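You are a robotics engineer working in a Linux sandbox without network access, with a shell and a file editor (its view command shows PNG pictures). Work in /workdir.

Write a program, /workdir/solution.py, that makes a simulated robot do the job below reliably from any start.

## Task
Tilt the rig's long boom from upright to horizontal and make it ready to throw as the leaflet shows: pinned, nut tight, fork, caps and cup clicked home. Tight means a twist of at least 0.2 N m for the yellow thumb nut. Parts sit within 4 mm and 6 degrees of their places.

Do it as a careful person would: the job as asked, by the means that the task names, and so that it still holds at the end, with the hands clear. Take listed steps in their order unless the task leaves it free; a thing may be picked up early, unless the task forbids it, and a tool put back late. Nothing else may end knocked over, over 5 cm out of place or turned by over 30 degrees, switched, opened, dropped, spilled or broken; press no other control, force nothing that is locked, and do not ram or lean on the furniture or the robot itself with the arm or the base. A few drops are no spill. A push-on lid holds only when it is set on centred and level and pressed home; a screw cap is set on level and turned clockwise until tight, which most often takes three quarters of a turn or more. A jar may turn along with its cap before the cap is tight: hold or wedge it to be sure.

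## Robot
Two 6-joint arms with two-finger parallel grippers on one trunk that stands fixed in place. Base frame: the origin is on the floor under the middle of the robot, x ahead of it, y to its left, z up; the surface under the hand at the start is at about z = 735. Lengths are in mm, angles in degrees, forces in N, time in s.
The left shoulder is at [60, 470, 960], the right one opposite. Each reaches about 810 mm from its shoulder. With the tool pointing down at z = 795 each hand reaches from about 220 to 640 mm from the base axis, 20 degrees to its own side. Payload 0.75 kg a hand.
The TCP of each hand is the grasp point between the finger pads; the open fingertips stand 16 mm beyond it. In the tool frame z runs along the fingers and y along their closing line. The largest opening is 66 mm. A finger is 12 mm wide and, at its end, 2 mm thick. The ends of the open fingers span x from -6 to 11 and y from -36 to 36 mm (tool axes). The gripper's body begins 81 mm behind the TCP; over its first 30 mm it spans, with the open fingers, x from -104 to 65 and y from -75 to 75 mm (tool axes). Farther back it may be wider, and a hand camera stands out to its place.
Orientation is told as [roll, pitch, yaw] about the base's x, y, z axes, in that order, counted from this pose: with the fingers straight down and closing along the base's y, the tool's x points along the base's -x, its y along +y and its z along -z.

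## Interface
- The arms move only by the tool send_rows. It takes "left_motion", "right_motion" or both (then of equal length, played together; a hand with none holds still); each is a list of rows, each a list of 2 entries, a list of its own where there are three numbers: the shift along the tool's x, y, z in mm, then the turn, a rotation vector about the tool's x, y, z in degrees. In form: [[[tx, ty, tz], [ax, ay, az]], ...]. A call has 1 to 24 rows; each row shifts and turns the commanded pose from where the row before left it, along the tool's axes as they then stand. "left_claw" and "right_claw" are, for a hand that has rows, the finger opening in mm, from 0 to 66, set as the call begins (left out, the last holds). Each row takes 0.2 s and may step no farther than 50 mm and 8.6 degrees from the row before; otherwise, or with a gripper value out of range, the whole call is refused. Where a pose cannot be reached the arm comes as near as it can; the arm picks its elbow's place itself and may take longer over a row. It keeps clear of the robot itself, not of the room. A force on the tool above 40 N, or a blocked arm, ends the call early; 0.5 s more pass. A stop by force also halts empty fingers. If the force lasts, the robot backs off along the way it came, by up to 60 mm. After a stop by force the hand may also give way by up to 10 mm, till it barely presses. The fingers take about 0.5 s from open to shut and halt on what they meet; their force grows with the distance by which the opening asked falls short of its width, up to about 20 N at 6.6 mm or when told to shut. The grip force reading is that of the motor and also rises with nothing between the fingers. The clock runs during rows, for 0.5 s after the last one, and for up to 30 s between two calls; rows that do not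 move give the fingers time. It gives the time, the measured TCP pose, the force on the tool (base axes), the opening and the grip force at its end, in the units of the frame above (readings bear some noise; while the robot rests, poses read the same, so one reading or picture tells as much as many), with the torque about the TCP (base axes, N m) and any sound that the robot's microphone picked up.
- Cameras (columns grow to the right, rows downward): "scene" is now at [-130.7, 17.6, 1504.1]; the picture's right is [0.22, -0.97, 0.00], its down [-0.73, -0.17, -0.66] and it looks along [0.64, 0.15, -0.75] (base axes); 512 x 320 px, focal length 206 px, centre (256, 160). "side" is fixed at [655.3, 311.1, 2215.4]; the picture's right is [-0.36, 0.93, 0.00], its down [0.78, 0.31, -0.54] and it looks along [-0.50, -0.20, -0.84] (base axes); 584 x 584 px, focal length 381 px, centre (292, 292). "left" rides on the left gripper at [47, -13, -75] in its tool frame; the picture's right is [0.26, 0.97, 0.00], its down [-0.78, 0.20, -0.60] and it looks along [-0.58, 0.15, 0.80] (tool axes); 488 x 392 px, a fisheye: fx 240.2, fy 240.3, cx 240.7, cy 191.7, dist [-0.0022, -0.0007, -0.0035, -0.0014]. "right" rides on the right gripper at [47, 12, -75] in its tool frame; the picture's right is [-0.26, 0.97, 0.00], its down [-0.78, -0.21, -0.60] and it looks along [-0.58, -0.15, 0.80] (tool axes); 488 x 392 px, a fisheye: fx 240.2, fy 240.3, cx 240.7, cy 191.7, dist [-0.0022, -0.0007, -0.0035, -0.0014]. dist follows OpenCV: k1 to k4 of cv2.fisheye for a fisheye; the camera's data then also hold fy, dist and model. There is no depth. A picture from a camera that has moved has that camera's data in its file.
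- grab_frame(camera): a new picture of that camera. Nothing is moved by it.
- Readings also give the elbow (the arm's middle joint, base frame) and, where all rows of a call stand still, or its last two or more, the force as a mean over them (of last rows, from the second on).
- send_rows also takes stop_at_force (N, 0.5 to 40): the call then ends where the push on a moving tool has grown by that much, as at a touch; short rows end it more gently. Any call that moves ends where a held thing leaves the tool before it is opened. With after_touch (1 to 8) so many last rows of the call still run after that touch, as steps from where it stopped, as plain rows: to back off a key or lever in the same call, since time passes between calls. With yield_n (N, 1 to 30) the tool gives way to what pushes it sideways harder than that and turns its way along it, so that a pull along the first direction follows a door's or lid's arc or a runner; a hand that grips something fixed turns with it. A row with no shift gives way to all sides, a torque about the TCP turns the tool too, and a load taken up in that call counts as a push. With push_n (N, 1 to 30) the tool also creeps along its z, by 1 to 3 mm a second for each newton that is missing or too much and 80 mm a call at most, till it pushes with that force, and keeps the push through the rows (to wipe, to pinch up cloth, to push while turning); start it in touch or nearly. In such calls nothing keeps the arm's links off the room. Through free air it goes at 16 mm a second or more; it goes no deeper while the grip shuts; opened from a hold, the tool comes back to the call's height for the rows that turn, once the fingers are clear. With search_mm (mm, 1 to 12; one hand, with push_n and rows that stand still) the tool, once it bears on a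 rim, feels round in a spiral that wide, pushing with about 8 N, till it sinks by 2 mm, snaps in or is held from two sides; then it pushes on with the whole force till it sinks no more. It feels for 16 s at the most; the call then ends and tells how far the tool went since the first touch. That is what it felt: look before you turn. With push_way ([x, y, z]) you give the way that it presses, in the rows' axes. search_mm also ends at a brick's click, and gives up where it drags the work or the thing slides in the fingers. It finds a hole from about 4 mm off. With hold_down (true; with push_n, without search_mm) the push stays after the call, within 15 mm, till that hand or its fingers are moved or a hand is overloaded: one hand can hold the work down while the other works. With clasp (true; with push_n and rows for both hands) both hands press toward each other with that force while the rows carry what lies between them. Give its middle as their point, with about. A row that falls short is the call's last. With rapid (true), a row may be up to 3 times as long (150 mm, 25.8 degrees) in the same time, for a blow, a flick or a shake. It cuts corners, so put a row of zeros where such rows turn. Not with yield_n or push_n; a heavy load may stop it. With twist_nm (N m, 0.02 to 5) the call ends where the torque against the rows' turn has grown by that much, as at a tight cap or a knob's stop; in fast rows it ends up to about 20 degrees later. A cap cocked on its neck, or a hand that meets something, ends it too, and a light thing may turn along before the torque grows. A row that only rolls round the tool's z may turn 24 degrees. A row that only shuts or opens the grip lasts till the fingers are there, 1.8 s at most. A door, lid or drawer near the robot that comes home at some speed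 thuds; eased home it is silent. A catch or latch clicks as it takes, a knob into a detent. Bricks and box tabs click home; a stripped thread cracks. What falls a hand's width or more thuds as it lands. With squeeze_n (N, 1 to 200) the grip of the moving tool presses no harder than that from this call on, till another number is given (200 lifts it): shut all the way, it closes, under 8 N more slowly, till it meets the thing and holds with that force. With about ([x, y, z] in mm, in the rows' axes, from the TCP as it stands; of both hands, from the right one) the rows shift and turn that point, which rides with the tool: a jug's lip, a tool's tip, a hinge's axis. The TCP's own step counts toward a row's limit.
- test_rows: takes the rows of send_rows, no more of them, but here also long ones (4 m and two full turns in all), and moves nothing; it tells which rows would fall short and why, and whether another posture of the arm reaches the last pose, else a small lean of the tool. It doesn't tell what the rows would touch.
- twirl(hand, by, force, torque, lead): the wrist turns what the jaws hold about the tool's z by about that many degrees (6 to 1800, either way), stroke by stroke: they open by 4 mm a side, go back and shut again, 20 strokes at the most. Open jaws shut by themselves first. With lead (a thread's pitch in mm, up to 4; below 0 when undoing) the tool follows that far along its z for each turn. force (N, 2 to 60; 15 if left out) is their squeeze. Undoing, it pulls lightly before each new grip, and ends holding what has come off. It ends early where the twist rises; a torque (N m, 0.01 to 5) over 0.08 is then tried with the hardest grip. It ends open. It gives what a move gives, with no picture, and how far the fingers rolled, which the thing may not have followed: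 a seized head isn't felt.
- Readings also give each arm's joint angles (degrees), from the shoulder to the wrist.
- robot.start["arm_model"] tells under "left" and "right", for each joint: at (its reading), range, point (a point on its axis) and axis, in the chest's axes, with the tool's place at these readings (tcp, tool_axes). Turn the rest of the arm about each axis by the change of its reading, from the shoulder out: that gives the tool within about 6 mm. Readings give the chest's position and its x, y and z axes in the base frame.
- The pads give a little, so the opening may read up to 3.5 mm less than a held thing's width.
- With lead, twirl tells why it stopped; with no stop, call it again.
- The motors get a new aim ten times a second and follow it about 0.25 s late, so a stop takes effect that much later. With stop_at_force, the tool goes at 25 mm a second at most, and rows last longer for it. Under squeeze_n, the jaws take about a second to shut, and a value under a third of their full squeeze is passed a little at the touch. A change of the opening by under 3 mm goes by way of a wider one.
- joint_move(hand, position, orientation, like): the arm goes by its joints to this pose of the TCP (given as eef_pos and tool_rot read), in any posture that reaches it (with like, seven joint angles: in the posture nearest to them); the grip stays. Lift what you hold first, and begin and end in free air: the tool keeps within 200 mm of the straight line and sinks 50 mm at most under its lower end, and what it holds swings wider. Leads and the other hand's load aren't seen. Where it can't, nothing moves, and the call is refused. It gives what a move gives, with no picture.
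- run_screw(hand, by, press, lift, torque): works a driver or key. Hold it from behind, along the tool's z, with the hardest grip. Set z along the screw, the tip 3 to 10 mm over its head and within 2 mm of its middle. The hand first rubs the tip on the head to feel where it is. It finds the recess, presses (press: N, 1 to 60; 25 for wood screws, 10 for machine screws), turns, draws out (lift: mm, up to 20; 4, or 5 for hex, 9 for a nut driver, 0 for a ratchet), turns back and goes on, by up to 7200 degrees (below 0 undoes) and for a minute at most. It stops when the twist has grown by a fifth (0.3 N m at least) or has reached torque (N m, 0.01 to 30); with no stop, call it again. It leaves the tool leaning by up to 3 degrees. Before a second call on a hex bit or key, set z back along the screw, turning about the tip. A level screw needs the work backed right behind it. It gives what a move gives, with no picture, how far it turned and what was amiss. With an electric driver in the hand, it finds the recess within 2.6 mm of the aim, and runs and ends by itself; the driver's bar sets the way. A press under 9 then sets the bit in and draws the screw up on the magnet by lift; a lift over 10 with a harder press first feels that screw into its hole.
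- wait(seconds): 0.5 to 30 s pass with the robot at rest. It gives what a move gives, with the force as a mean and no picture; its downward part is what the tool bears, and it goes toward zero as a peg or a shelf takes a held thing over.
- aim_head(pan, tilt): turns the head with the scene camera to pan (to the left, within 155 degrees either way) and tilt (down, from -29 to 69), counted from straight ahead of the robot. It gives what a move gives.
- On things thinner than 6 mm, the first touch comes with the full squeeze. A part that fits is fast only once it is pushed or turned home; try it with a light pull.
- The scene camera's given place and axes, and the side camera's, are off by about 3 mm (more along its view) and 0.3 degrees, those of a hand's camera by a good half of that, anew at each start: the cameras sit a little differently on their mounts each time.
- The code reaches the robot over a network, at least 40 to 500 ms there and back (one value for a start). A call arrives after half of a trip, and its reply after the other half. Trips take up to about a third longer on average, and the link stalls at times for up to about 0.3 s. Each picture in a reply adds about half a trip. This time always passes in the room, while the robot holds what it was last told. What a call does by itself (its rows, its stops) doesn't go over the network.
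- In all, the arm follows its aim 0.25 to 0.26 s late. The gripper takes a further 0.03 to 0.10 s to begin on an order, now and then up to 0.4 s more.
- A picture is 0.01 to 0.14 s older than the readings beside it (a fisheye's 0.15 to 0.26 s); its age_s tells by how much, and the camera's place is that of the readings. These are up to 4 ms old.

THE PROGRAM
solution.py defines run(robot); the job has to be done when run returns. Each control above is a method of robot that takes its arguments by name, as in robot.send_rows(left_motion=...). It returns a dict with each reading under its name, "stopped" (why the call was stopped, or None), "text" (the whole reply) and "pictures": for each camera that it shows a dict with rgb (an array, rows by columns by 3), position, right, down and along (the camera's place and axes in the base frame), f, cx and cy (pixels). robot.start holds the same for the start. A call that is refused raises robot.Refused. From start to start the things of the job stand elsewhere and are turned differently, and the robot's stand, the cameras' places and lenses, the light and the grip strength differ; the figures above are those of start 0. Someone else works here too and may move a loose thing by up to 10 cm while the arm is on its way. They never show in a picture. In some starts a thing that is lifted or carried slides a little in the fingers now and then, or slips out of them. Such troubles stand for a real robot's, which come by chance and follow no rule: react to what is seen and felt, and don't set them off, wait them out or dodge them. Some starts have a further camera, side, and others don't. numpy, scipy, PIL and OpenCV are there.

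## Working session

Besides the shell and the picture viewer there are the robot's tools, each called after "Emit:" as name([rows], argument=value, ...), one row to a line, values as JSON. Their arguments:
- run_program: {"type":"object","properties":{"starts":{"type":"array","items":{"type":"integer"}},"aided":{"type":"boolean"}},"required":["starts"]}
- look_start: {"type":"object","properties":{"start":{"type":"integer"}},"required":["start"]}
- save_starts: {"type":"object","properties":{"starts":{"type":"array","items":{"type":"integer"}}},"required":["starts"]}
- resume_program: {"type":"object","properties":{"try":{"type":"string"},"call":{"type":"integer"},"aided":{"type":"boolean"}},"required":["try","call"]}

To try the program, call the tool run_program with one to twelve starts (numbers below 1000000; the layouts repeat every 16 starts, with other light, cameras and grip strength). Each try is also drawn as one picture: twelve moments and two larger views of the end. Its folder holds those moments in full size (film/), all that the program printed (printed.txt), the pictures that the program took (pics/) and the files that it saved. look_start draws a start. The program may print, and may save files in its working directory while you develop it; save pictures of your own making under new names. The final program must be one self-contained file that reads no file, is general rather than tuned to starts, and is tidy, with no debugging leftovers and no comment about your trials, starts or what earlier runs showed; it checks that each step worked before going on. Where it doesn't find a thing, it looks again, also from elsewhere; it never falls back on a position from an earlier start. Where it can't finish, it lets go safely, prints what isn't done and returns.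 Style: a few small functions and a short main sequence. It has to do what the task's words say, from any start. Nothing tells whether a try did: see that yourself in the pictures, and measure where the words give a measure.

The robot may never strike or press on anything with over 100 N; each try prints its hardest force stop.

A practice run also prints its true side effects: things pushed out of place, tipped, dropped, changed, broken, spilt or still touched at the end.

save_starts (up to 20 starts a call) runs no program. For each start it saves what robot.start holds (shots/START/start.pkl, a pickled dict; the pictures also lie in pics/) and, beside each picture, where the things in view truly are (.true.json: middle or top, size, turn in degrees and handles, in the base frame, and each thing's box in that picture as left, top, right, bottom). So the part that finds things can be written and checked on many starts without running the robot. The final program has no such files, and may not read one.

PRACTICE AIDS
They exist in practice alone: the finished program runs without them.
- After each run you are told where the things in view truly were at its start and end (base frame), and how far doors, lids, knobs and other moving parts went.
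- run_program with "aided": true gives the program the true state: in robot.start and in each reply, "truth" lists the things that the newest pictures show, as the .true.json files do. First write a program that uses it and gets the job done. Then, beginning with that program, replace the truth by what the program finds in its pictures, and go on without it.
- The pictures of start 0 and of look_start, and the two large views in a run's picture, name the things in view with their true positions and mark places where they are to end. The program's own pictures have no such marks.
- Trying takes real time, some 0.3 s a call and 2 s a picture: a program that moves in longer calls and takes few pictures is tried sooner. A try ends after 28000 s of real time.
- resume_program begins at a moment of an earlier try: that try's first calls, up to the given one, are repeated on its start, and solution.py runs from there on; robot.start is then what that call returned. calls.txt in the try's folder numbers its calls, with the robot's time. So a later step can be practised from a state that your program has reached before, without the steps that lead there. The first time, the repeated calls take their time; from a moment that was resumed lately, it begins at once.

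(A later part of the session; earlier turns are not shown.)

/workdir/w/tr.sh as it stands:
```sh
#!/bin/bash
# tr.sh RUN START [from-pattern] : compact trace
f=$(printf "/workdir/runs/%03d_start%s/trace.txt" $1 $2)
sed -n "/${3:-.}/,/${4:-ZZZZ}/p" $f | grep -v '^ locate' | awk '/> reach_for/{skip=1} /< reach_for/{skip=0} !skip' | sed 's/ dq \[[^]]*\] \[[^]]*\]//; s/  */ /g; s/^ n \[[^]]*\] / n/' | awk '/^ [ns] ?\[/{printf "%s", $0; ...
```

Emit:
run_program(starts=[18,21,26,27,30,16])

```text
start 18: the program ran to its end; ended at 1971 s after 1269 calls; force stops 0; side effects: none; picture: runs/025_start18/film.png
truly, at the start (base frame, mm): trigger pin middle [395.0, -105.0, 744.0], turned 163.0 degrees; boom extension middle [410.0, -382.0, 744.0], turned -52.0 degrees; throwing ball middle [353.0, -181.0, 761.0], turned 94.0 degrees; counterweight disc middle [459.0, 294.0, 741.0], turned -3.0 degrees; counterweight disc middle [603.0, 317.0, 741.0], turned -108.0 degrees; counterweight disc middle [465.0, 173.0, 741.0], turned -71.0 degrees; fork post middle [518.0, -79.0, 790.0], turned -67.0 degrees; locking cap middle [449.0, -5.0, 742.0], turned -161.0 degrees; locking cap middle [570.0, -252.0, 742.0], turned 46.0 degrees; ball cup middle [485.0, 59.0, 747.0], turned -137.0 degrees; yellow thumb nut middle [356.0, 102.0, 742.0], turned 49.0 degrees; rig boom middle [559.0, 99.0, 875.0], turned to 55.0 degrees (shut -8.0, open 58.0)
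truly, at the end (base frame, mm): trigger pin middle [551.0, 25.0, 846.0], turned -90.0 degrees; boom extension middle [559.0, -91.0, 852.0], turned -89.0 degrees; throwing ball middle [353.0, -181.0, 761.0], turned 94.0 degrees; counterweight disc middle [558.0, 190.0, 849.0], turned 104.0 degrees; counterweight disc middle [558.0, 190.0, 861.0], turned -98.0 degrees; counterweight disc middle [558.0, 190.0, 873.0], turned -146.0 degrees; fork post middle [559.0, 25.0, 801.0], turned -90.0 degrees; locking cap middle [559.0, -58.0, 863.0], turned -87.0 degrees; locking cap middle [559.0, -23.0, 864.0], turned 9.0 degrees; ball cup middle [560.0, -159.0, 861.0], turned -39.0 degrees; red lead middle [402.0, -530.0, 738.0]; headlamp middle [432.0, 629.0, 750.0], turned -80.0 degrees; drive motor middle [501.0, 561.0, 752.0], turned -84.0 degrees; receiver block middle [428.0, 695.0, 746.0], turned -86.0 degrees; red plug middle [505.0, -477.0, 742.0], turned -90.0 degrees; red plug middle [505.0, -582.0, 742.0], turned -90.0 degrees
truly, parts that move: rig boom turns from -8 (shut) to 58 (open) degrees: 55 at the start, -0.3 to 55.6 on the way, 1 at the end
Mishap: the cup does not go in.
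Mishap: the nut is not on the rig.
Mishap: the nut is not on the rig.
Mishap: the cap is not between the fingers.
Mishap: the cap is not between the fingers.
Mishap: the cap is not between the fingers.
Mishap: the cap is not between the fingers.
Mishap: the cap is not between the fingers.
Not done: click every part home, fit the nut, tighten the nut, fit the ball.

start 21: the program ran to its end; ended at 1612 s after 823 calls; force stops 0; side effects: none; picture: runs/025_start21/film.png
truly, at the start (base frame, mm): trigger pin middle [485.0, 131.0, 744.0], turned -164.0 degrees; boom extension middle [357.0, -134.0, 744.0], turned -85.0 degrees; throwing ball middle [514.0, -102.0, 761.0], turned -137.0 degrees; counterweight disc middle [435.0, 328.0, 741.0], turned 118.0 degrees; counterweight disc middle [379.0, 199.0, 741.0], turned 14.0 degrees; counterweight disc middle [449.0, 418.0, 741.0], turned 117.0 degrees; fork post middle [458.0, -173.0, 798.0], turned -172.0 degrees; locking cap middle [486.0, 190.0, 742.0], turned 31.0 degrees; locking cap middle [490.0, 27.0, 742.0], turned 24.0 degrees; ball cup middle [436.0, 17.0, 747.0], turned 102.0 degrees; yellow thumb nut middle [533.0, 272.0, 742.0], turned -40.0 degrees; rig boom middle [559.0, 149.0, 875.0], turned to 55.0 degrees (shut -8.0, open 58.0)
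truly, at the end (base frame, mm): trigger pin middle [551.0, 75.0, 846.0], turned -90.0 degrees; boom extension middle [560.0, -41.0, 854.0], turned -89.0 degrees; throwing ball middle [560.0, -108.0, 897.0], turned -111.0 degrees; counterweight disc middle [559.0, 240.0, 861.0], turned -137.0 degrees; counterweight disc middle [560.0, 240.0, 849.0], turned 124.0 degrees; counterweight disc middle [559.0, 241.0, 873.0], turned -142.0 degrees; fork post middle [559.0, 75.0, 801.0], turned 90.0 degrees; locking cap middle [559.0, -9.0, 861.0], turned -2.0 degrees; locking cap middle [559.0, 27.0, 861.0], turned 2.0 degrees; ball cup middle [561.0, -108.0, 868.0], turned 143.0 degrees; yellow thumb nut middle [559.0, 241.0, 886.0], turned 35.0 degrees; red lead middle [403.0, -480.0, 738.0]; headlamp middle [432.0, 679.0, 750.0], turned -80.0 degrees; red plug middle [505.0, -532.0, 742.0], turned -90.0 degrees; drive motor middle [501.0, 611.0, 752.0], turned -84.0 degrees; red plug middle [505.0, -428.0, 742.0], turned -90.0 degrees
truly, parts that move: rig boom turns from -8 (shut) to 58 (open) degrees: 55 at the start, -0.2 to 55 on the way, 1 at the end
Mishap: the disc is not where it was.
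The boom is ready to throw.

start 26: the program ran to its end; ended at 1499 s after 722 calls; force stops 0; side effects: none; picture: runs/025_start26/film.png
truly, at the start (base frame, mm): trigger pin middle [375.0, 228.0, 744.0], turned 12.0 degrees; boom extension middle [354.0, -9.0, 744.0], turned 95.0 degrees; throwing ball middle [532.0, -91.0, 761.0], turned -166.0 degrees; counterweight disc middle [466.0, 225.0, 741.0], turned -112.0 degrees; counterweight disc middle [466.0, 376.0, 741.0], turned -40.0 degrees; counterweight disc middle [492.0, 135.0, 741.0], turned 95.0 degrees; fork post middle [349.0, -259.0, 744.0], turned -59.0 degrees; locking cap middle [607.0, -32.0, 742.0], turned -78.0 degrees; locking cap middle [538.0, 259.0, 742.0], turned 178.0 degrees; ball cup middle [431.0, -37.0, 747.0], turned 39.0 degrees; yellow thumb nut middle [537.0, 335.0, 742.0], turned -175.0 degrees; rig boom middle [559.0, 149.0, 875.0], turned to 55.0 degrees (shut -8.0, open 58.0); drive motor middle [501.0, 611.0, 752.0], turned -84.0 degrees
truly, at the end (base frame, mm): trigger pin middle [552.0, 75.0, 845.0], turned -89.0 degrees; boom extension middle [559.0, -42.0, 848.0], turned -90.0 degrees; throwing ball middle [359.0, -153.0, 761.0], turned -139.0 degrees; counterweight disc middle [466.0, 225.0, 741.0], turned -112.0 degrees; counterweight disc middle [466.0, 376.0, 741.0], turned -40.0 degrees; counterweight disc middle [492.0, 135.0, 741.0], turned 95.0 degrees; fork post middle [559.0, 75.0, 801.0], turned -90.0 degrees; locking cap middle [559.0, 27.0, 861.0], turned -54.0 degrees; locking cap middle [559.0, -9.0, 859.0], turned -113.0 degrees; ball cup middle [388.0, 70.0, 747.0], turned 173.0 degrees; red lead middle [403.0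, -480.0, 738.0]; headlamp middle [432.0, 679.0, 750.0], turned -80.0 degrees; drive motor middle [501.0, 611.0, 752.0], turned -84.0 degrees; red plug middle [505.0, -532.0, 742.0], turned -90.0 degrees; red plug middle [505.0, -428.0, 742.0], turned -90.0 degrees; blue plug middle [507.0, -598.0, 742.0], turned -90.0 degrees
truly, parts that move: rig boom turns from -8 (shut) to 58 (open) degrees: 55 at the start, -0.2 to 55 on the way, -0.1 at the end
Mishap: the cap was hemmed in.
Mishap: the cup does not go in.
Mishap: the cap is not between the fingers.
Mishap: the cap is not between the fingers.
Mishap: the cap is not between the fingers.
Mishap: the cap is not between the fingers.
Not done: click every part home, fit the cup, fit the disc, fit the disc, fit the disc, fit the nut, tighten the nut, fit the ball.

start 27: the program ran to its end; ended at 1656 s after 838 calls; force stops 0; side effects: none; picture: runs/025_start27/film.png
truly, at the start (base frame, mm): trigger pin middle [462.0, 321.0, 744.0], turned -77.0 degrees; boom extension middle [503.0, -49.0, 744.0], turned 114.0 degrees; throwing ball middle [339.0, -49.0, 761.0], turned 36.0 degrees; counterweight disc middle [402.0, 90.0, 741.0], turned -77.0 degrees; counterweight disc middle [316.0, 325.0, 741.0], turned 118.0 degrees; counterweight disc middle [366.0, 461.0, 741.0], turned 82.0 degrees; fork post middle [408.0, -1.0, 790.0], turned -57.0 degrees; locking cap middle [332.0, 217.0, 742.0], turned 146.0 degrees; locking cap middle [533.0, 379.0, 742.0], turned -171.0 degrees; ball cup middle [428.0, 182.0, 747.0], turned -26.0 degrees; yellow thumb nut middle [440.0, 251.0, 742.0], turned 131.0 degrees; rig boom middle [509.0, 199.0, 875.0], turned to 55.0 degrees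 (shut -8.0, open 58.0)
truly, at the end (base frame, mm): trigger pin middle [502.0, 125.0, 846.0], turned -92.0 degrees; boom extension middle [509.0, 9.0, 854.0], turned -90.0 degrees; throwing ball middle [508.0, -57.0, 897.0], turned 84.0 degrees; counterweight disc middle [508.0, 291.0, 861.0], turned -20.0 degrees; counterweight disc middle [509.0, 291.0, 849.0], turned 170.0 degrees; counterweight disc middle [508.0, 290.0, 873.0], turned 180.0 degrees; fork post middle [509.0, 125.0, 801.0], turned 88.0 degrees; locking cap middle [509.0, 77.0, 861.0], turned -145.0 degrees; ball cup middle [509.0, -57.0, 868.0], turned 10.0 degrees; yellow thumb nut middle [509.0, 291.0, 886.0], turned -82.0 degrees; red lead middle [353.0, -430.0, 738.0]; red plug middle [455.0, -482.0, 742.0], turned -90.0 degrees; blue plug middle [457.0, -548.0, 742.0], turned -90.0 degrees; red plug middle [455.0, -378.0, 742.0], turned -90.0 degrees; drive motor middle [451.0, 661.0, 752.0], turned -84.0 degrees; headlamp middle [382.0, 729.0, 750.0], turned -80.0 degrees
truly, parts that move: rig boom turns from -8 (shut) to 58 (open) degrees: 55 at the start, -0.2 to 55 on the way, 1 at the end
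The boom is ready to throw.

start 30: the program ran to its end; ended at 1111 s after 591 calls; force stops 0; side effects: none; picture: runs/025_start30/film.png
truly, at the start (base frame, mm): trigger pin middle [522.0, -180.0, 744.0], turned -30.0 degrees; boom extension middle [417.0, -336.0, 744.0], turned -25.0 degrees; throwing ball middle [512.0, 36.0, 769.0], turned -77.0 degrees; counterweight disc middle [610.0, -25.0, 741.0], turned -42.0 degrees; counterweight disc middle [379.0, 21.0, 741.0], turned 99.0 degrees; counterweight disc middle [359.0, 135.0, 741.0], turned 157.0 degrees; fork post middle [290.0, -73.0, 790.0], turned 57.0 degrees; locking cap middle [340.0, 195.0, 742.0], turned -29.0 degrees; locking cap middle [471.0, -49.0, 742.0], turned -123.0 degrees; ball cup middle [592.0, -159.0, 747.0], turned -73.0 degrees; yellow thumb nut middle [402.0, 321.0, 742.0], turned -171.0 degrees; rig boom middle [509.0, 149.0, 875.0], turned to 55.0 degrees (shut -8.0, open 58.0); red plug middle [455.0, -428.0, 742.0], turned -90.0 degrees; red lead middle [353.0, -480.0, 738.0]
truly, at the end (base frame, mm): trigger pin middle [502.0, 75.0, 846.0], turned -91.0 degrees; boom extension middle [510.0, -41.0, 853.0], turned -89.0 degrees; throwing ball middle [409.0, -59.0, 761.0], turned -42.0 degrees; counterweight disc middle [610.0, -25.0, 741.0], turned -42.0 degrees; counterweight disc middle [508.0, 241.0, 861.0], turned 74.0 degrees; counterweight disc middle [510.0, 240.0, 849.0], turned 152.0 degrees; fork post middle [509.0, 75.0, 801.0], turned 89.0 degrees; ball cup middle [512.0, -108.0, 867.0], turned -83.0 degrees; yellow thumb nut middle [402.0, 321.0, 742.0], turned -171.0 degrees; red lead middle [353.0, -480.0, 738.0];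 drive motor middle [451.0, 611.0, 752.0], turned -84.0 degrees; red plug middle [455.0, -532.0, 742.0], turned -90.0 degrees; headlamp middle [382.0, 679.0, 750.0], turned -80.0 degrees; red plug middle [455.0, -428.0, 742.0], turned -90.0 degrees; blue plug middle [457.0, -598.0, 742.0], turned -90.0 degrees; receiver block middle [378.0, 745.0, 746.0], turned -86.0 degrees
truly, parts that move: rig boom turns from -8 (shut) to 58 (open) degrees: 55 at the start, -0.3 to 55 on the way, 0.9 at the end
Mishap: the cap was hemmed in.
Mishap: the cap is not to be seen.
Mishap: the disc is out of reach.
Mishap: the disc is out of reach.
Mishap: the disc is out of reach.
Mishap: the disc is out of reach.
Mishap: the disc is out of reach.
Mishap: the disc is out of reach.
Mishap: the disc is out of reach.
Mishap: the disc is out of reach.
Mishap: the disc is out of reach.
Not done: fit the disc, fit the nut, tighten the nut, fit the ball.

start 16: the program ran to its end; ended at 1991 s after 1063 calls; force stops 0; side effects: none; picture: runs/025_start16/film.png
truly, at the start (base frame, mm): trigger pin middle [543.0, -321.0, 744.0], turned -45.0 degrees; boom extension middle [346.0, -175.0, 744.0], turned 34.0 degrees; throwing ball middle [413.0, -18.0, 761.0], turned -84.0 degrees; counterweight disc middle [484.0, -135.0, 741.0], turned 76.0 degrees; counterweight disc middle [477.0, 223.0, 741.0], turned 48.0 degrees; counterweight disc middle [336.0, 130.0, 741.0], turned -116.0 degrees; fork post middle [541.0, -173.0, 790.0], turned 99.0 degrees; locking cap middle [406.0, 251.0, 742.0], turned -78.0 degrees; locking cap middle [383.0, 203.0, 742.0], turned -135.0 degrees; ball cup middle [317.0, -13.0, 747.0], turned -176.0 degrees; yellow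 thumb nut middle [434.0, 134.0, 742.0], turned 129.0 degrees; rig boom middle [509.0, 49.0, 875.0], turned to 55.0 degrees (shut -8.0, open 58.0); boom leaflet middle [747.0, 61.0, 868.0], turned -94.0 degrees
truly, at the end (base frame, mm): trigger pin middle [500.0, -25.0, 845.0], turned -89.0 degrees; boom extension middle [509.0, -142.0, 847.0], turned -90.0 degrees; throwing ball middle [413.0, -18.0, 761.0], turned -84.0 degrees; counterweight disc middle [330.0, -88.0, 741.0], turned 28.0 degrees; counterweight disc middle [477.0, 223.0, 741.0], turned 48.0 degrees; counterweight disc middle [336.0, 130.0, 741.0], turned -116.0 degrees; fork post middle [509.0, -25.0, 801.0], turned 90.0 degrees; locking cap middle [509.0, -109.0, 859.0], turned -91.0 degrees; locking cap middle [509.0, -74.0, 862.0], turned -102.0 degrees; ball cup middle [510.0, -209.0, 853.0], turned 105.0 degrees; yellow thumb nut middle [434.0, 134.0, 742.0], turned 129.0 degrees; headlamp middle [382.0, 579.0, 750.0], turned -80.0 degrees; red lead middle [353.0, -580.0, 738.0]; drive motor middle [451.0, 511.0, 752.0], turned -84.0 degrees; receiver block middle [378.0, 645.0, 746.0], turned -86.0 degrees; red plug middle [455.0, -528.0, 742.0], turned -90.0 degrees
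truly, parts that move: rig boom turns from -8 (shut) to 58 (open) degrees: 55 at the start, -0.3 to 55 on the way, -0.1 at the end
Mishap: the extension has moved.
Mishap: the extension has moved.
Mishap: the joint is not between the fingers.
Mishap: the joint is not between the fingers.
Mishap: the joint is not between the fingers.
Not done: click every part home, fit the disc, fit the disc, fit the disc, fit the nut, tighten the nut, fit the ball.
```

```bash
cd /workdir/w; W=420 ./tr.sh 25 18 '##### mount cup' | sed '/== end/q' | grep -v '^ mv'; 
```

```text
##### mount cup
pick cup right [ 7. 0. 15. -0. -135. -0.] [ 57. 62. 59. -49. 28. -105.]
< reach_for None 25s
< reach_for None 35s
 relax [-0.1 0.1 -0. ] [-3.9, 4.4, 1.0] o 35.9
look right 5.8s [19. 36. 80. 54. 47. 97.] 
 feel 49 [ 0.6 -0.2 0.5 0.9 2.8 1. ] 45/412 46/383 
 refit extension [ 0.7 -0.4 0.8 -0.6 -0.9 -0.1] 1.14 0.36 28
look right 4.0s [20. 36. 81. 50. 46. 98.] 
 feel 50 [ 0.6 -0.2 0.5 1. 2.8 1.2] 42/72 44/46 
 refit extension [ 0.4 -0.4 0.5 -0.8 0.2 -0.1] 1.23 0.45 42
 glide 9.4 [ -0.4 -0.5 -16.4] rot [-0.3 0. -0.2]
 n[ 0.4 -0.2 -11.7] 1 n[ 0.2 0.3 -10.2] 2 n[-0.1 0.6 -9.7] 3 n[-0.4 0.5 -9.2] 2 n[-0.3 0.4 -9. ] 3 n[-0.3 -0.5 -8.9] 2 n[-0.3 -0.6 -8.6] 2 n[-0.3 -0.6 -8.1] 2 n[ 1.2 -1.3 -6.8] 2 n[ 1.5 -1.5 -6.5] 2 n[ 1.5 -1.4 -6.5] 3 n[ 1.2 -1.4 -6.4] 2 n[ 1.1 -1.2 -6.2] 3 n[ 0.9 -1.3 -5.5] 2 n[ 0.2 -1.3 -4.7] 4
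 glide -> True
 glide 2 [-0. 0. -4.7] rot [-1. -0.3 -0.1]
 n[-0.4 -0. -4.4] 4 n[-1. -0.1 -4. ] 6 n[-1.2 -0.1 -3.8] 7
 glide -> False
< lead_in False 39s
look right 3.7s [20. 36. 79. 50. 48. 98.] 
 feel 51 [ 0.6 -0.1 0.2 0.8 1.7 0.9] 43/76 44/68 
 refit extension [ 0.2 -0.6 0.6 -0.6 0.2 0.5] 1.15 0.41 34
look right 3.5s [20. 36. 81. 53. 46. 97.] 
 feel 52 [ 0.6 -0.2 0.7 1.1 3.3 1.3] 42/262 45/237 
 refit extension [-0. -0.5 0.5 -0.7 0.1 0.5] 1.16 0.45 38
look right 5.0s [20. 36. 81. 50. 46. 98.] 
 feel 53 [ 0.7 -0.2 0.6 1.1 3.3 1.3] 41/13 44/-15 
 refit extension [ 0. -0.7 0.7 -0.8 0. 0.5] 1.17 0.46 40
 glide 9.4 [ 1.6 -1.4 -16.6] rot [ 0. -0.3 -0.1]
 n[ 0.9 1.4 -11.1] 3 n[ 0.1 0.9 -9.7] 2 n[ 0.2 0.1 -8.2] 2 n[-0. -0.4 -6.8] 3 n[ 0.5 -2.6 -6.2] 3 n[ 1.8 -2.6 -5.8] 2 n[ 2.1 -2.4 -5.7] 3 n[ 2. -2. -5.5] 3 n[ 2. -2. -5.4] 5 n[ 1.9 -1.9 -5.3] 4 n[ 1.9 -2. -5.2] 4 n[ 2.1 -1.8 -5.2] 3 n[ 2. -1.8 -5.1] 5 n[ 2.3 -2.1 -3.8] 5
 glide -> True
 glide 2 [-0. 0. -3.8] rot [-0.9 -1.1 0.2]
 n[-0.1 0. -3.5] 6 n[-0.4 0.1 -3.1] 8
 glide -> False
< lead_in False 34s
look right 3.6s [20. 37. 79. 50. 48. 98.] 
 feel 54 [ 0.6 -0.2 0.7 1.1 3.4 1.3] 43/9 46/-16 
 refit extension [ 0. -0.6 0.9 -0.3 0.1 0.6] 1.14 0.44 37
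look right 3.6s [20. 36. 80. 49. 47. 99.] 
 feel 55 [ 0.6 -0.2 0.6 1.1 3.2 1.3] 43/43 46/19 
 refit extension [ 0.1 -0.6 0.7 -0.6 0.2 0.5] 1.20 0.45 42
 glide 9.4 [ -0.9 0.7 -17.2] rot [ 0.1 0.2 -0.1]
 n[ 0.5 0.1 -11.9] 3 n[ 0.7 -0. -10.2] 1 n[ -0. -0.3 -10. ] 1 n[-0.2 -0.4 -9.8] 2 n[ 0.4 -0.5 -7.9] 3 n[ 0.8 -1.1 -6.4] 3 n[ 0.7 -1.1 -6.1] 2 n[ 0.7 -1.2 -5.7] 3 n[ 0.5 -1.2 -5.6] 3 n[ 0.5 -1.2 -5.5] 3 n[ 0.6 -1.1 -5.4] 1 n[ 0.5 -1.1 -5.4] 3 n[ 0.6 -1. -5.4] 3 n[ 0.4 -1. -5.1] 4 n[ 0.3 -0.9 -4.8] 3
 glide -> True
 glide 2 [-0. 0. -4.7] rot [-0.7 -0.2 0.3]
 n[ 0. -0.1 -4.3] 5 n[-0. -0.2 -4. ] 5 n[-0.2 -0.1 -3.2] 7 n[-0.5 -0.2 -2.8] 7
 glide -> False
< lead_in False 48s
look right 5.6s [20. 37. 78. 49. 48. 99.] 
 feel 56 [ 0.6 -0.3 0.7 1.2 3.5 1.4] 42/8 45/-15 
 refit extension [-0. -0.5 0.7 -0.9 0.1 1.3] 1.17 0.41 36
look right 3.7s [20. 37. 79. 49. 48. 99.] 
 feel 57 [ 0.7 -0.2 0.6 1.1 3.4 1.3] 43/59 45/33 
 refit extension [-0. -0.5 0.6 -1.1 0.1 1.2] 1.18 0.47 42
 glide 9.4 [ 0.5 0.2 -16.7] rot [-0.2 0.2 -0.2]
 n[ 0.5 -0.2 -12.7] 3 n[ -0. 0.4 -10.6] 2 n[-0.1 0.2 -8.8] 2 n[-0.4 0.3 -7.3] 3 n[-0.5 -0.1 -6.9] 3 n[-0.5 -0.2 -6.7] 5 n[-0.6 -0.2 -6.5] 5 n[-0.9 -0.6 -6.2] 5 n[-1.3 -0.9 -5.7] 6 n[-1.5 -0.7 -5.6] 7
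 glide -> False
< lead_in False 21s
look right 3.7s [20. 37. 78. 49. 48. 99.] 
 feel 58 [ 0.6 -0.2 0.6 1.2 3.2 1.4] 42/20 45/-11 
 refit extension [ 0.1 -0.3 0.5 -0.7 -1. 1.4] 1.15 0.42 35
look right 3.7s [20. 37. 79. 49. 47. 98.] 
 feel 59 [ 0.6 -0.2 0.6 1.1 3.2 1.3] 43/-4 45/-30 
 refit extension [-0.1 -0.5 0.3 -1.1 0.1 1.5] 1.16 0.47 42
 glide 9.4 [ -2.2 1. -15.6] rot [ 0.3 0.1 -0.3]
 n[ -0.1 1.3 -13.2] 1 n[ 0. 0.2 -11.4] 3 n[ 0.1 0.3 -10.8] 2 n[ 0.5 0.1 -9.3] 3 n[ 0.6 0.1 -8.2] 3 n[ 1. -0.9 -7.9] 3 n[ 1.4 -0.8 -7. ] 3 n[ 1.4 -0.9 -6.8] 3 n[ 1.4 -0.6 -6.6] 4 n[ 0.7 0.2 -6.3] 3 n[ 0.6 0.3 -6. ] 5 n[ 0.6 0.2 -5.7] 6 n[ 0.3 -0. -5.5] 6 n[ 0.5 -1.6 -3.5] 6
 glide -> True
 glide 2 [-0. 0. -3.5] rot [ 0.2 -0.6 -0.3]
 n[-0.1 -0.1 -3.3] 6 n[-0.6 -0.1 -3.1] 9
 glide -> False
< lead_in False 37s
look right 3.8s [20. 36. 79. 50. 47. 98.] 
 feel 60 [ 0.7 -0.2 0.6 1.1 3.6 1.3] 41/-58 44/-82 
 refit extension [ 0.3 -0.4 0.8 -0.4 -1.2 1. ] 1.12 0.39 31
look right 3.6s [20. 36. 79. 48. 47. 99.] 
 feel 61 [ 0.7 -0.2 0.6 1.1 3.5 1.3] 42/35 46/8 
 refit extension [-0.1 -0.5 0.5 -0.9 0.1 1.1] 1.18 0.47 42
 glide 9.4 [ 0.9 2.1 -17.8] rot [ 0.1 0.3 -0. ]
 n[ 0.1 1.4 -14.2] 4 n[ 1. 0.4 -8.9] 2 n[ 0.8 -0.2 -8.9] 3 n[ 0.9 -0.2 -8.6] 2 n[ 0.7 0.6 -8.2] 3 n[-0.1 0.1 -8. ] 2 n[-0.2 0. -7.5] 1 n[-0.3 0.2 -6.9] 2 n[-0.4 0.1 -6.8] 3 n[-0.5 -0.5 -6.1] 3 n[-0.6 -0.6 -5.9] 5 n[-0.9 -0.6 -5. ] 7
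 glide -> False
< lead_in False 24s
look right 3.8s [ 20. 37. 78. 48. 48. 100.] 
 feel 62 [ 0.7 -0.2 0.6 1.1 3.5 1.3] 41/-13 44/-38 
 refit extension [ 0.2 -0.4 0.6 -0.5 -1. 1.2] 1.15 0.40 34
look right 3.3s [20. 36. 79. 49. 47. 99.] 
 feel 63 [ 0.7 -0.2 0.6 1.1 3.5 1.3] 42/-7 45/-34 
 refit extension [ 0.1 -0.3 0.7 -0.7 -1.1 1.1] 1.17 0.43 37
look right 6.8s [20. 37. 79. 49. 47. 99.] 
 feel 64 [ 0.6 -0.2 0.6 1.2 3.3 1.4] 43/51 45/25 
 refit extension [-0.2 -0.6 0.8 -0.9 0.1 1.1] 1.17 0.46 40
 glide 9.4 [ -1.1 -0.4 -17.6] rot [-0.1 0. -0.2]
 n[ -0.7 -0.3 -15.1] 3 n[ -0.5 -0.1 -12.4] 3 n[ 0.8 0.6 -10. ] 2 n[-0.6 0.1 -9.3] 1 n[-0.4 -0.1 -9.4] 0 n[-0.3 -0.1 -9.4] 0 n[ 0.4 0.3 -8.3] 2 n[ 0.3 -0.2 -8.1] 2 n[-0. -0.7 -7.4] 3 n[-0. -0.9 -6.9] 3 n[-0.1 -1. -5.7] 5 n[ 0. -1. -5.5] 6 n[ 0. -0.9 -5.4] 6 n[-0.6 -1.3 -5.3] 8
 glide -> False
< lead_in False 30s
look right 6.1s [20. 36. 79. 50. 47. 98.] 
 feel 65 [ 0.7 -0.2 0.6 1.1 3.3 1.3] 43/46 46/22 
 refit extension [-0. -0.5 0.6 -0.7 0.1 1.2] 1.15 0.44 37
look right 3.6s [20. 37. 79. 49. 47. 99.] 
 feel 66 [ 0.7 -0.2 0.5 1.1 3.1 1.3] 43/-1 45/-26 
 refit extension [-0.1 -0.5 0.7 -0.8 0. 1.2] 1.20 0.45 41
 glide 9.4 [ -0. 0.8 -18.3] rot [-0.1 0.1 0.1]
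 n[ -0.2 1. -14.5] 2 n[ -0.2 0.3 -11.8] 3 n[ 0.2 0.5 -8.4] 2 n[ 0.3 -0.5 -8.4] 2 n[ 0.3 -0.8 -8.4] 2 n[ 0.2 -0.9 -8.4] 2 n[-0. -0.6 -7.9] 1 n[-0.5 -0.1 -7.9] 1 n[ 0.3 -0.6 -7.5] 2 n[ 0.3 -0.6 -7.3] 3 n[ 0.4 -0.6 -6.8] 2 n[ 0.1 -0.7 -5.7] 3 n[-0.5 -0.7 -5.4] 5 n[-0.6 -0.8 -5.2] 4 n[-0.6 -0.7 -4.9] 5
 glide -> True
 glide 2 [-0. 0. -4.9] rot [-0.3 -0.3 0.2]
 n[ 0. 0.3 -4.2] 6 n[ 0. 0.3 -3.9] 5 n[-0.2 0. -3.3] 7
 glide -> False
< lead_in False 40s
look right 3.7s [20. 37. 79. 49. 48. 98.] 
 feel 67 [ 0.6 -0.2 0.6 1.2 3.1 1.4] 42/-54 44/-82 
 refit extension [-0. -0.4 0.7 -0.6 0.1 0.9] 1.15 0.44 38
look right 4.3s [20. 36. 80. 49. 46. 98.] 
 feel 68 [ 0.7 -0.2 0.6 1.1 3.3 1.3] 42/4 45/-20 
 refit extension [ 0. -0.5 0.6 -0.9 0. 0.8] 1.18 0.46 41
 glide 9.4 [ 1.7 0.1 -17.3] rot [0.3 0.1 0.2]
 n[ 0.8 -0.3 -14. ] 0 n[ 0.5 -0.4 -10.8] 1 n[-0.3 -0.3 -9.3] 0 n[-0.6 -0.4 -9.5] 1 n[-0.8 -0.3 -9.6] 2 n[-0.2 0.6 -8.9] 1 n[-0.5 0.7 -8.7] 1 n[-0.4 0.7 -8.4] 1 n[-0.5 -0. -8.3] 2 n[-0.3 -0. -8. ] 2 n[-0.4 -0.4 -7.7] 4 n[-0.4 -0.9 -7.3] 4 n[ 0.1 -1.3 -6.9] 3 n[ 0.1 -1.2 -6.8] 3 n[ 0.5 -1. -6.5] 4 n[ 0.6 -0.7 -6.1] 6 n[ 0.2 -0.6 -5.3] 7 n[-0. -0.5 -5.1] 7
 glide -> False
< lead_in False 39s
 TROUBLE the cup does not go in
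 relax [ 0.2 -0.3 0.5] [-4.0, 3.7, -0.6] o 36.0
!!! Mishap: the cup does not go in.
== end False t 973 call 635 tilt -0.1
```

```bash
cd /workdir/w; cat ov.py; python ov.py 25 18 2 1 50 57; W=420 ./tr.sh 25 18 '== end False t 973' | sed 1d | sed '/== end/q' | grep -v '^ mv'
```

```text
import sys,glob
from PIL import Image, ImageDraw
run=glob.glob(f'/workdir/runs/{int(sys.argv[1]):03d}_start{sys.argv[2]}')[0]; cols=int(sys.argv[3]); sc=float(sys.argv[4])
ims=[]
for n in sys.argv[5:]:
    crop=None
    if ':' in n: n,c=n.split(':'); crop=tuple(map(int,c.split(',')))
    for k in (range(int(n.split('-')[0]),int(n.split('-')[1])+1) if '-' in n else [int(n)]):
        try: im=Image.open(f'{run}/o{k:03d}.jpg')
        except Exception: continue
        if crop: im=im.crop(crop)
        im=im.resize((int(im.width*sc),int(im.height*sc)),Image.LANCZOS); ImageDraw.Draw(im).text((2,2),str(k),fill=(255,0,0),font_size=16); ims.append(im)
w=max(i.width for i in ims);h=max(i.height for i in ims)
M=Image.new('RGB',(w*cols,h*((len(ims)+cols-1)//cols)))
for k,i in enumerate(ims): M.paste(i,((k%cols)*w,(k//cols)*h))
M.save('/tmp/m.png')
##### mount cup
look right 3.9s [ 47. 55. 65. 50. 39. 102.] dis* 0.45:1 nut* 0.58:1
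 feel 69 [0.7 0. 0.3 0.8 2.5 0.8] 41/-305 41/-303 
 glide -2 [ -0.6 -1.6 -10.4] rot [-0. -0.5 0.3]
 n[-0.8 -0.9 -8.2] -0 n[-0.3 0.3 -6. ] 1 n[-0.1 0.7 -2.9] 3 n[-0.1 0. -0.8] 7 n[-0.2 -1. -0.6] 8
 glide -> False
 relax [0.3 0.2 0.1] [3.7, 3.7, -2.1] o 44.0
look right 70 3.1s [44. 51. 73. 58. 38. 92.] cup* 0.61:69
< set_down None 41s
< put_aside None 43s
pick cup right [ 6. 0. 16. -0. -150. -0.] [ 60. 58. 59. -21. 38. -133.]
< reach_for None 33s
< reach_for None 36s
 relax [-0. -0. -0.] [-3.3, 4.4, 0.6] o 36.3
look right 5.8s [ 25. 35. 76. 26. 47. 135.] 
 feel 75 [ 0.9 -0. -0.2 0.5 1.6 0.3] 64/2113 64/2114 
 refit extension [ 0.1 -0.1 0. -0.7 -0.5 0.9] 1.20 0.51 50
look right 3.3s [ 25. 35. 76. 24. 47. 136.] 
 feel 76 [ 0.9 -0. -0.2 0.5 1.3 -0.2] 61/1786 61/1785 
 refit extension [ 0.1 -0.2 0.3 -0.8 -0.6 0.9] 1.24 0.53 57
 glide 9.4 [ 1.6 0.5 -16.5] rot [-0.3 0.3 0.2]
 n[ 1.4 0.4 -11. ] 4 n[ 2. -0.3 -10.1] 4 n[ 1.8 -0.6 -7.8] -0 n[-0.4 -0.7 -8. ] -0 n[-0.5 -0.4 -7.6] 2 n[ 0.1 -0.4 -5.7] 3 n[-0. -0.7 -4.9] 5 n[-0.2 -0.7 -4.7] 4 n[-0.2 -0.7 -4.6] 2 n[-0.2 -0.7 -4.7] 2 n[-0.2 -0.6 -4.7] 2
 glide -> True
 glide 2 [-0. 0. -4.7] rot [-0.4 0.5 0.5]
 n[-0.2 -0. -4.6] 3 n[-0.4 0.3 -4.4] 4 n[-1.4 0.1 -4.4] 6 n[-1.6 -0. -4.1] 6 n[-1.7 -0.1 -3.9] 8
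 glide -> False
< lead_in False 41s
look right 3.9s [ 26. 36. 75. 23. 48. 136.] 
 feel 77 [ 0.9 -0. -0.2 0.4 1.7 0.1] 60/1614 60/1612 
 refit extension [-0.1 -0.1 -0. -0.8 -0.4 1.3] 1.23 0.51 54
look right 5.8s [ 25. 36. 75. 24. 48. 136.] 
 feel 78 [ 0.8 -0. -0.2 0.3 1.2 0.4] 59/1699 61/1702 
 refit extension [-0.1 -0. -0.1 -0.8 -0.5 1.3] 1.20 0.54 55
 glide 9.4 [ -0.5 0.8 -16.1] rot [-0.1 0.8 -0.4]
 n[ -0.7 0.3 -13.2] 3 n[ 0.7 -0.4 -10.7] 3 n[ 1.2 -0.7 -9.2] 4 n[ 0.5 -0.3 -7. ] 5 n[ 0.3 -0.4 -5.9] 4 n[-0. -0.5 -5.6] 7 n[-0.3 -0.4 -5.5] 7
 glide -> False
< lead_in False 15s
look right 3.6s [ 25. 35. 75. 23. 48. 136.] 
 feel 79 [ 0.8 -0. -0.3 0.3 1.2 -0.3] 60/1864 61/1863 
 refit extension [ 0.3 -0.1 -0.4 -0.6 -0.5 0.3] 1.20 0.54 54
look right 3.3s [ 25. 35. 76. 24. 46. 137.] 
 feel 80 [ 0.8 0. -0.3 0.1 1.2 -0.1] 61/2065 63/2066 
 refit extension [ 0.2 -0.2 0. -0.6 -0.5 0.2] 1.22 0.53 54
 glide 9.4 [ -0.1 1.9 -17.4] rot [ 0.1 0.2 -0.3]
 n[ -0.1 0.5 -13.9] 3 n[ 0.8 -0.1 -9.4] 3 n[ 0.5 -1.1 -9.5] 3 n[ 0.2 -1.5 -9.5] 2 n[ 0.1 -0.9 -9.1] 3 n[-0.1 0.9 -8.1] 2 n[ 0.1 1. -7.8] 3 n[-0.3 0.5 -7.2] 4 n[-1.1 0.1 -6.9] 4 n[-1. 0.3 -6.3] 4 n[-1. 0.2 -5.1] 5 n[-1. 0.2 -4.8] 5
 glide -> True
 glide 2 [-0. 0. -4.8] rot [ 0.3 -0.1 -0.5]
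 n[-0.1 0.1 -4.3] 6 n[-0.3 0.1 -3.9] 6 n[-0.4 -0.1 -3.5] 8
 glide -> False
< lead_in False 32s
look right 5.6s [ 25. 35. 77. 24. 46. 137.] 
 feel 81 [ 0.7 0. -0.3 0. 0.9 0.2] 61/2008 61/2007 
 refit extension [ 0.2 -0.2 -0.2 -0.7 -0.7 0.3] 1.22 0.55 58
look right 4.3s [ 25. 35. 77. 25. 46. 135.] 
 feel 82 [ 0.8 -0. -0.2 0.2 1.5 0.2] 63/2049 64/2051 
 refit extension [ 0.2 -0.3 0.2 -0.5 -0.6 0.3] 1.21 0.52 53
 glide 9.4 [ 0.1 -0.5 -18. ] rot [-0.2 -0.8 0. ]
 n[ -0.3 -0. -14.2] 3 n[ -0.1 -0.1 -10.7] 4 n[ 0.1 -0.1 -10. ] 4 n[ 0.2 0.3 -8.6] 4 n[ 0.6 0.3 -6.9] 4 n[ 1.1 -1.4 -5.7] 3 n[ 1.2 -1.5 -5.2] 4 n[ 1.1 -1.5 -4.9] 3 n[ 1. -1.4 -4.8] 4 n[ 0.6 -1.3 -4.5] 3 n[ 0.5 -1.2 -4.5] 4 n[ 0.4 -1.1 -4.5] 5
 glide -> True
 glide 2 [-0. 0. -4.5] rot [-0.7 -1.2 0.3]
 n[-0.1 0. -4. ] 5 n[-0.2 -0.1 -3.8] 6 n[-0.7 -0.1 -2.9] 6 n[-1.6 -0.3 -2.2] 8
 glide -> True
< lead_in True 42s
 glide 0 [-0. 0. -8.] rot [0. 0. 0.]
 n[-0.4 0.1 -7.4] 9 n[-1. 0. -6.4] 12 n[-1.2 -0.4 -3.5] 11 heard: snap
 glide -> True
 pressed [ 1.1 0.4 -4.5] [-1.3, 0.5, 10.5] o 44.3
 relax [-0.3 -0.3 0.7] [-7.6, -2.5, -2.2] o 44.3
 relax [ 0.2 -0. 0.4] [-1.4, 3.7, -1.5] o 36.3
== end True t 1189 call 780 tilt -0.1
```

View /tmp/m.png

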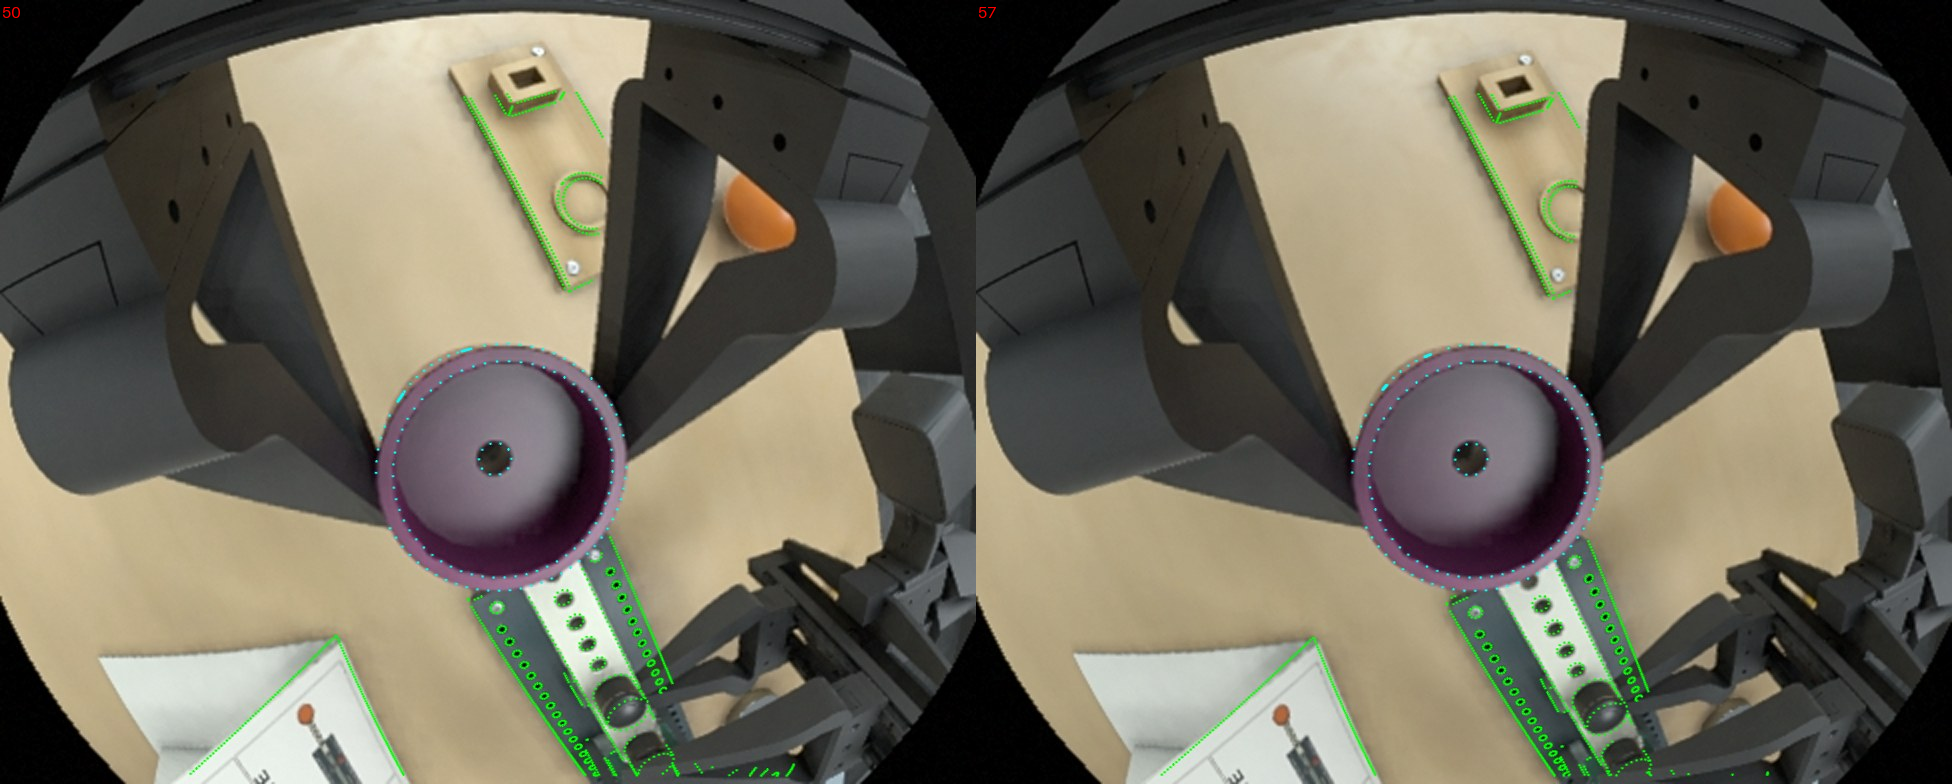

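```bash
cd /workdir/w; for s in 21 27 30; do echo "=== $s"; W=420 ./tr.sh 25 $s '##### mount cup' | sed '/== end/q' | grep -v '^ mv\|^look\|^ feel\|^< reach\|^#'; done
```

```text
=== 21
pick cup right [ 6. 0. 16. -0. -150. -0.] [ 59. 57. 64. -33. 44. -114.]
 relax [ 0. 0.1 -0.1] [-3.1, 1.7, 1.9] o 36.2
 refit extension [ 0.7 -0.1 -0.1 -1.2 -0.6 -0.4] 0.91 0.45 34
 refit extension [ 0.7 -0.1 -0.4 -1.1 -0.7 -0.5] 0.93 0.51 40
 glide 9.4 [ 0. -1.7 -17.7] rot [-0. -1. 0.8]
 n[ 0.8 -0.6 -13.6] 4 n[ 0.2 0.9 -8.9] 4 n[ 0.7 -0.2 -8.1] 3 n[ 0.7 0.2 -6.8] 3 n[ 0.8 0.2 -6.4] 3 n[ 0.5 -0.2 -6.2] 3 n[ 0.2 -0.1 -5.2] 5 n[-0.3 -0.1 -4.8] 6
 glide -> True
 glide 2 [-0. 0. -4.8] rot [ 0.1 -1.2 0.9]
 n[-0.4 0.1 -4.7] 6 n[-1.2 -0. -4.3] 8
 glide -> False
< lead_in False 33s
 refit extension [ 0.2 -0.2 -0. -1.3 -1.1 0.9] 0.82 0.49 34
 refit extension [-0.1 0.2 -0.5 -0.9 -0.5 1. ] 1.05 0.53 49
 glide 9.4 [ 0.6 1.1 -12.3] rot [-0.4 0.1 -0.4]
 n[ 1.4 -0.4 -11.4] 1 n[ 1.4 -0.5 -11. ] 1 n[ 0.7 0.2 -11.1] 3 n[-0.7 -0.3 -9.4] 3 n[-0.1 -0.4 -8.4] 2 n[ 0. -0.3 -8. ] 2 n[ 0. -0.1 -7.4] 2 n[-0.3 -0.2 -7.3] 2 n[-0.4 -0.2 -6.5] 2 n[-0.5 -0.2 -6.3] 2 n[-0.7 -0.2 -6. ] 3 n[-1. -0.1 -5.6] 3 n[-0.9 -0.4 -4.1] 6
 glide -> True
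 glide 2 [-0. 0. -4.1] rot [ 0. -0.5 -0.8]
 n[-0.1 0. -4. ] 5 n[-0.4 0.1 -3. ] 7 n[-0.7 0.3 -1.9] 9
 glide -> True
< lead_in True 47s
 glide 0 [-0. 0. -8.] rot [0. 0. 0.]
 n[ 0. 0. -7.9] 9 n[-0.1 0. -7.9] 9 n[-0.4 -0.7 -7.1] 10 n[-0.4 -0.9 -4.7] 10 n[-0.6 -0.6 -4.1] 10 heard: snap
 glide -> True
 pressed [ 0.4 0.6 -3.9] [1.0, -0.7, 9.4] o 44.3
 relax [-0.3 0.1 0.1] [-1.7, -0.2, -0.4] o 44.3
 relax [ 0.2 -0. 0.1] [-6.5, 7.6, 1.1] o 36.0
== end True t 782 call 413 tilt -0.1
=== 27
relay cup 1.2 3s
pick cup left [ 1. 0. 20. 0. 150. 0.] [ -49. 39. 101. 47. 41. -103.]
 glide -2 [ 0.1 1.6 -9.9] rot [-0.2 0.5 0.1]
 n[-0.5 -0.2 -7.2] 3 n[ 0.2 -0.8 -1.1] 3 n[-0.1 -0.8 -1.1] 2 n[-0.6 -0.7 0. ] 6 n[-1.1 -0.2 0.1] 7
 glide -> False
 relax [0. 0.3 0.1] [-3.8, 6.4, -0.8] o 44.2
< set_down None 33s
pick cup right [ 6. 0. 16. -0. -150. -0.] [ 62. 55. 68. -40. 49. -92.]
 relax [0. 0.1 0. ] [-3.4, 4.1, 0.8] o 35.8
 refit extension [-0.1 0.2 -0.3 -1.4 -0.4 0.4] 1.16 0.48 47
 refit extension [-0. 0.3 -0.4 -1.4 -0.2 0.4] 1.14 0.47 47
 glide 9.4 [ -0.5 -0.2 -18.7] rot [-0.5 -0.6 1.1]
 n[ 0.1 -0.2 -16.8] 2 n[ 0.4 -0.3 -13.4] 1 n[ -0.2 -1.2 -11.5] 3 n[ 1.8 0.7 -7.6] 1 n[ 0.7 -0.1 -7.5] 1 n[-0.7 -0.2 -6.8] 3 n[-1.2 -0.2 -6.7] 3 n[-1.4 -0.2 -5.9] 4 n[-1.2 -0.1 -5.9] 1 n[-0.8 -0.1 -5.4] 3 n[-0.8 -0.3 -4.6] 4 n[-0.7 -0.3 -4.5] 4 n[-0.5 -0.3 -4.5] 5
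 glide -> True
 glide 2 [ 0. 0. -4.5] rot [-0.5 -0.3 1.2]
 n[-0. 0. -4.3] 5 n[-0. 0. -4.1] 5 n[ 0.1 0.2 -3.1] 6 n[ 0.1 0.2 -3.2] 5 n[ 0. -0.1 -2.3] 9
 glide -> True
< lead_in True 44s
 glide 0 [ 0. 0. -8.] rot [0. 0. 0.]
 n[-0.4 0.1 -7.5] 9 n[-0.5 0.2 -6.8] 10 n[-0.8 0.1 -6.2] 9 n[-1.1 0. -6.1] 10 n[-1.3 -0.1 -4.6] 9 heard: snap
 glide -> True
 pressed [ 1.1 -0. -3.5] [2.1, 0.5, 8.9] o 44.9
 relax [-0.1 0.1 0. ] [3.6, 3.2, 1.4] o 44.9
 relax [ 0.1 -0. 0.1] [1.0, -1.9, -0.6] o 35.8
== end True t 868 call 441 tilt -0.1
=== 30
pick cup right [ 6. 0. 16. -0. -150. -0.] [ 22. 56. 65. 35. 43. 104.]
 relax [-0.2 0.1 0.1] [8.8, -15.9, -3.1] o 36.0
 refit extension [ 0. -0.4 -0.2 -1.3 0.1 0.1] 0.94 0.52 41
 refit extension [ 0. 0. -0.3 -1. -0.6 0.2] 1.03 0.51 44
 refit extension [ 0.1 -0.2 -0.1 -1.4 -1. 0.1] 0.96 0.50 40
 glide 9.4 [ 1.7 -1.1 -17. ] rot [-0.1 -0.7 -0.7]
 n[ 0.8 -0.1 -12. ] 3 n[ 0.2 -0.1 -11.6] 4 n[ 0.3 0.4 -8.1] 3 n[ 0.1 0. -7.6] 2 n[-0.1 0. -7.2] 4 n[-0.1 -0.1 -6.7] 5 n[-0.2 -0. -5.7] 4 n[-0.1 -0. -5. ] 5 n[-0.7 -0.1 -4.2] 6
 glide -> True
 glide 2 [ 0. -0. -4.2] rot [ 0.2 -0.7 -0.8]
 n[-0.8 -0.2 -3.6] 7 n[-1.9 -0.2 -3.4] 8
 glide -> False
< lead_in False 25s
 refit extension [ 0.1 -0.2 -0.2 -0.9 -0.7 1.1] 0.99 0.48 39
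 refit extension [ 0. -0.2 -0. -1.1 -0.8 1.1] 1.05 0.49 45
 glide 9.4 [ 0.7 0.6 -15.1] rot [-0.1 0.6 -0.1]
 n[ 0.3 0.5 -11.4] 3 n[-0.1 0.2 -9.5] 3 n[-0.3 -0.2 -9.1] 2 n[-0.5 -0.6 -8.4] 4 n[-0.4 -0.7 -7.8] 4 n[-0.3 -0.4 -7.1] 5 n[-0.1 -0.6 -6.3] 5 n[-0.1 -0.5 -5.9] 5 n[-0.3 -0.5 -4.5] 7
 glide -> True
 glide 2 [ 0. -0. -4.5] rot [-0. 0.1 -0. ]
 n[-0.5 0.1 -3.5] 7 n[-0.6 0.1 -3. ] 8 n[-0.7 0.1 -2.2] 10
 glide -> True
< lead_in True 30s
 glide 0 [ 0. -0. -8.] rot [0. 0. 0.]
 n[-0.3 -0.3 -6.9] 10 n[-0.1 -0.3 -5.4] 12 n[-0.2 -0.3 -2.8] 11 heard: snap
 glide -> True
 pressed [ 0.1 0.2 -5.3] [-0.5, -1.5, 11.0] o 44.4
 relax [ 0.1 -0.1 0.3] [0.7, 0.4, 2.3] o 44.4
 relax [ 0. -0.1 0.8] [6.5, -5.4, -3.4] o 35.8
== end True t 954 call 502 tilt -0.1
```

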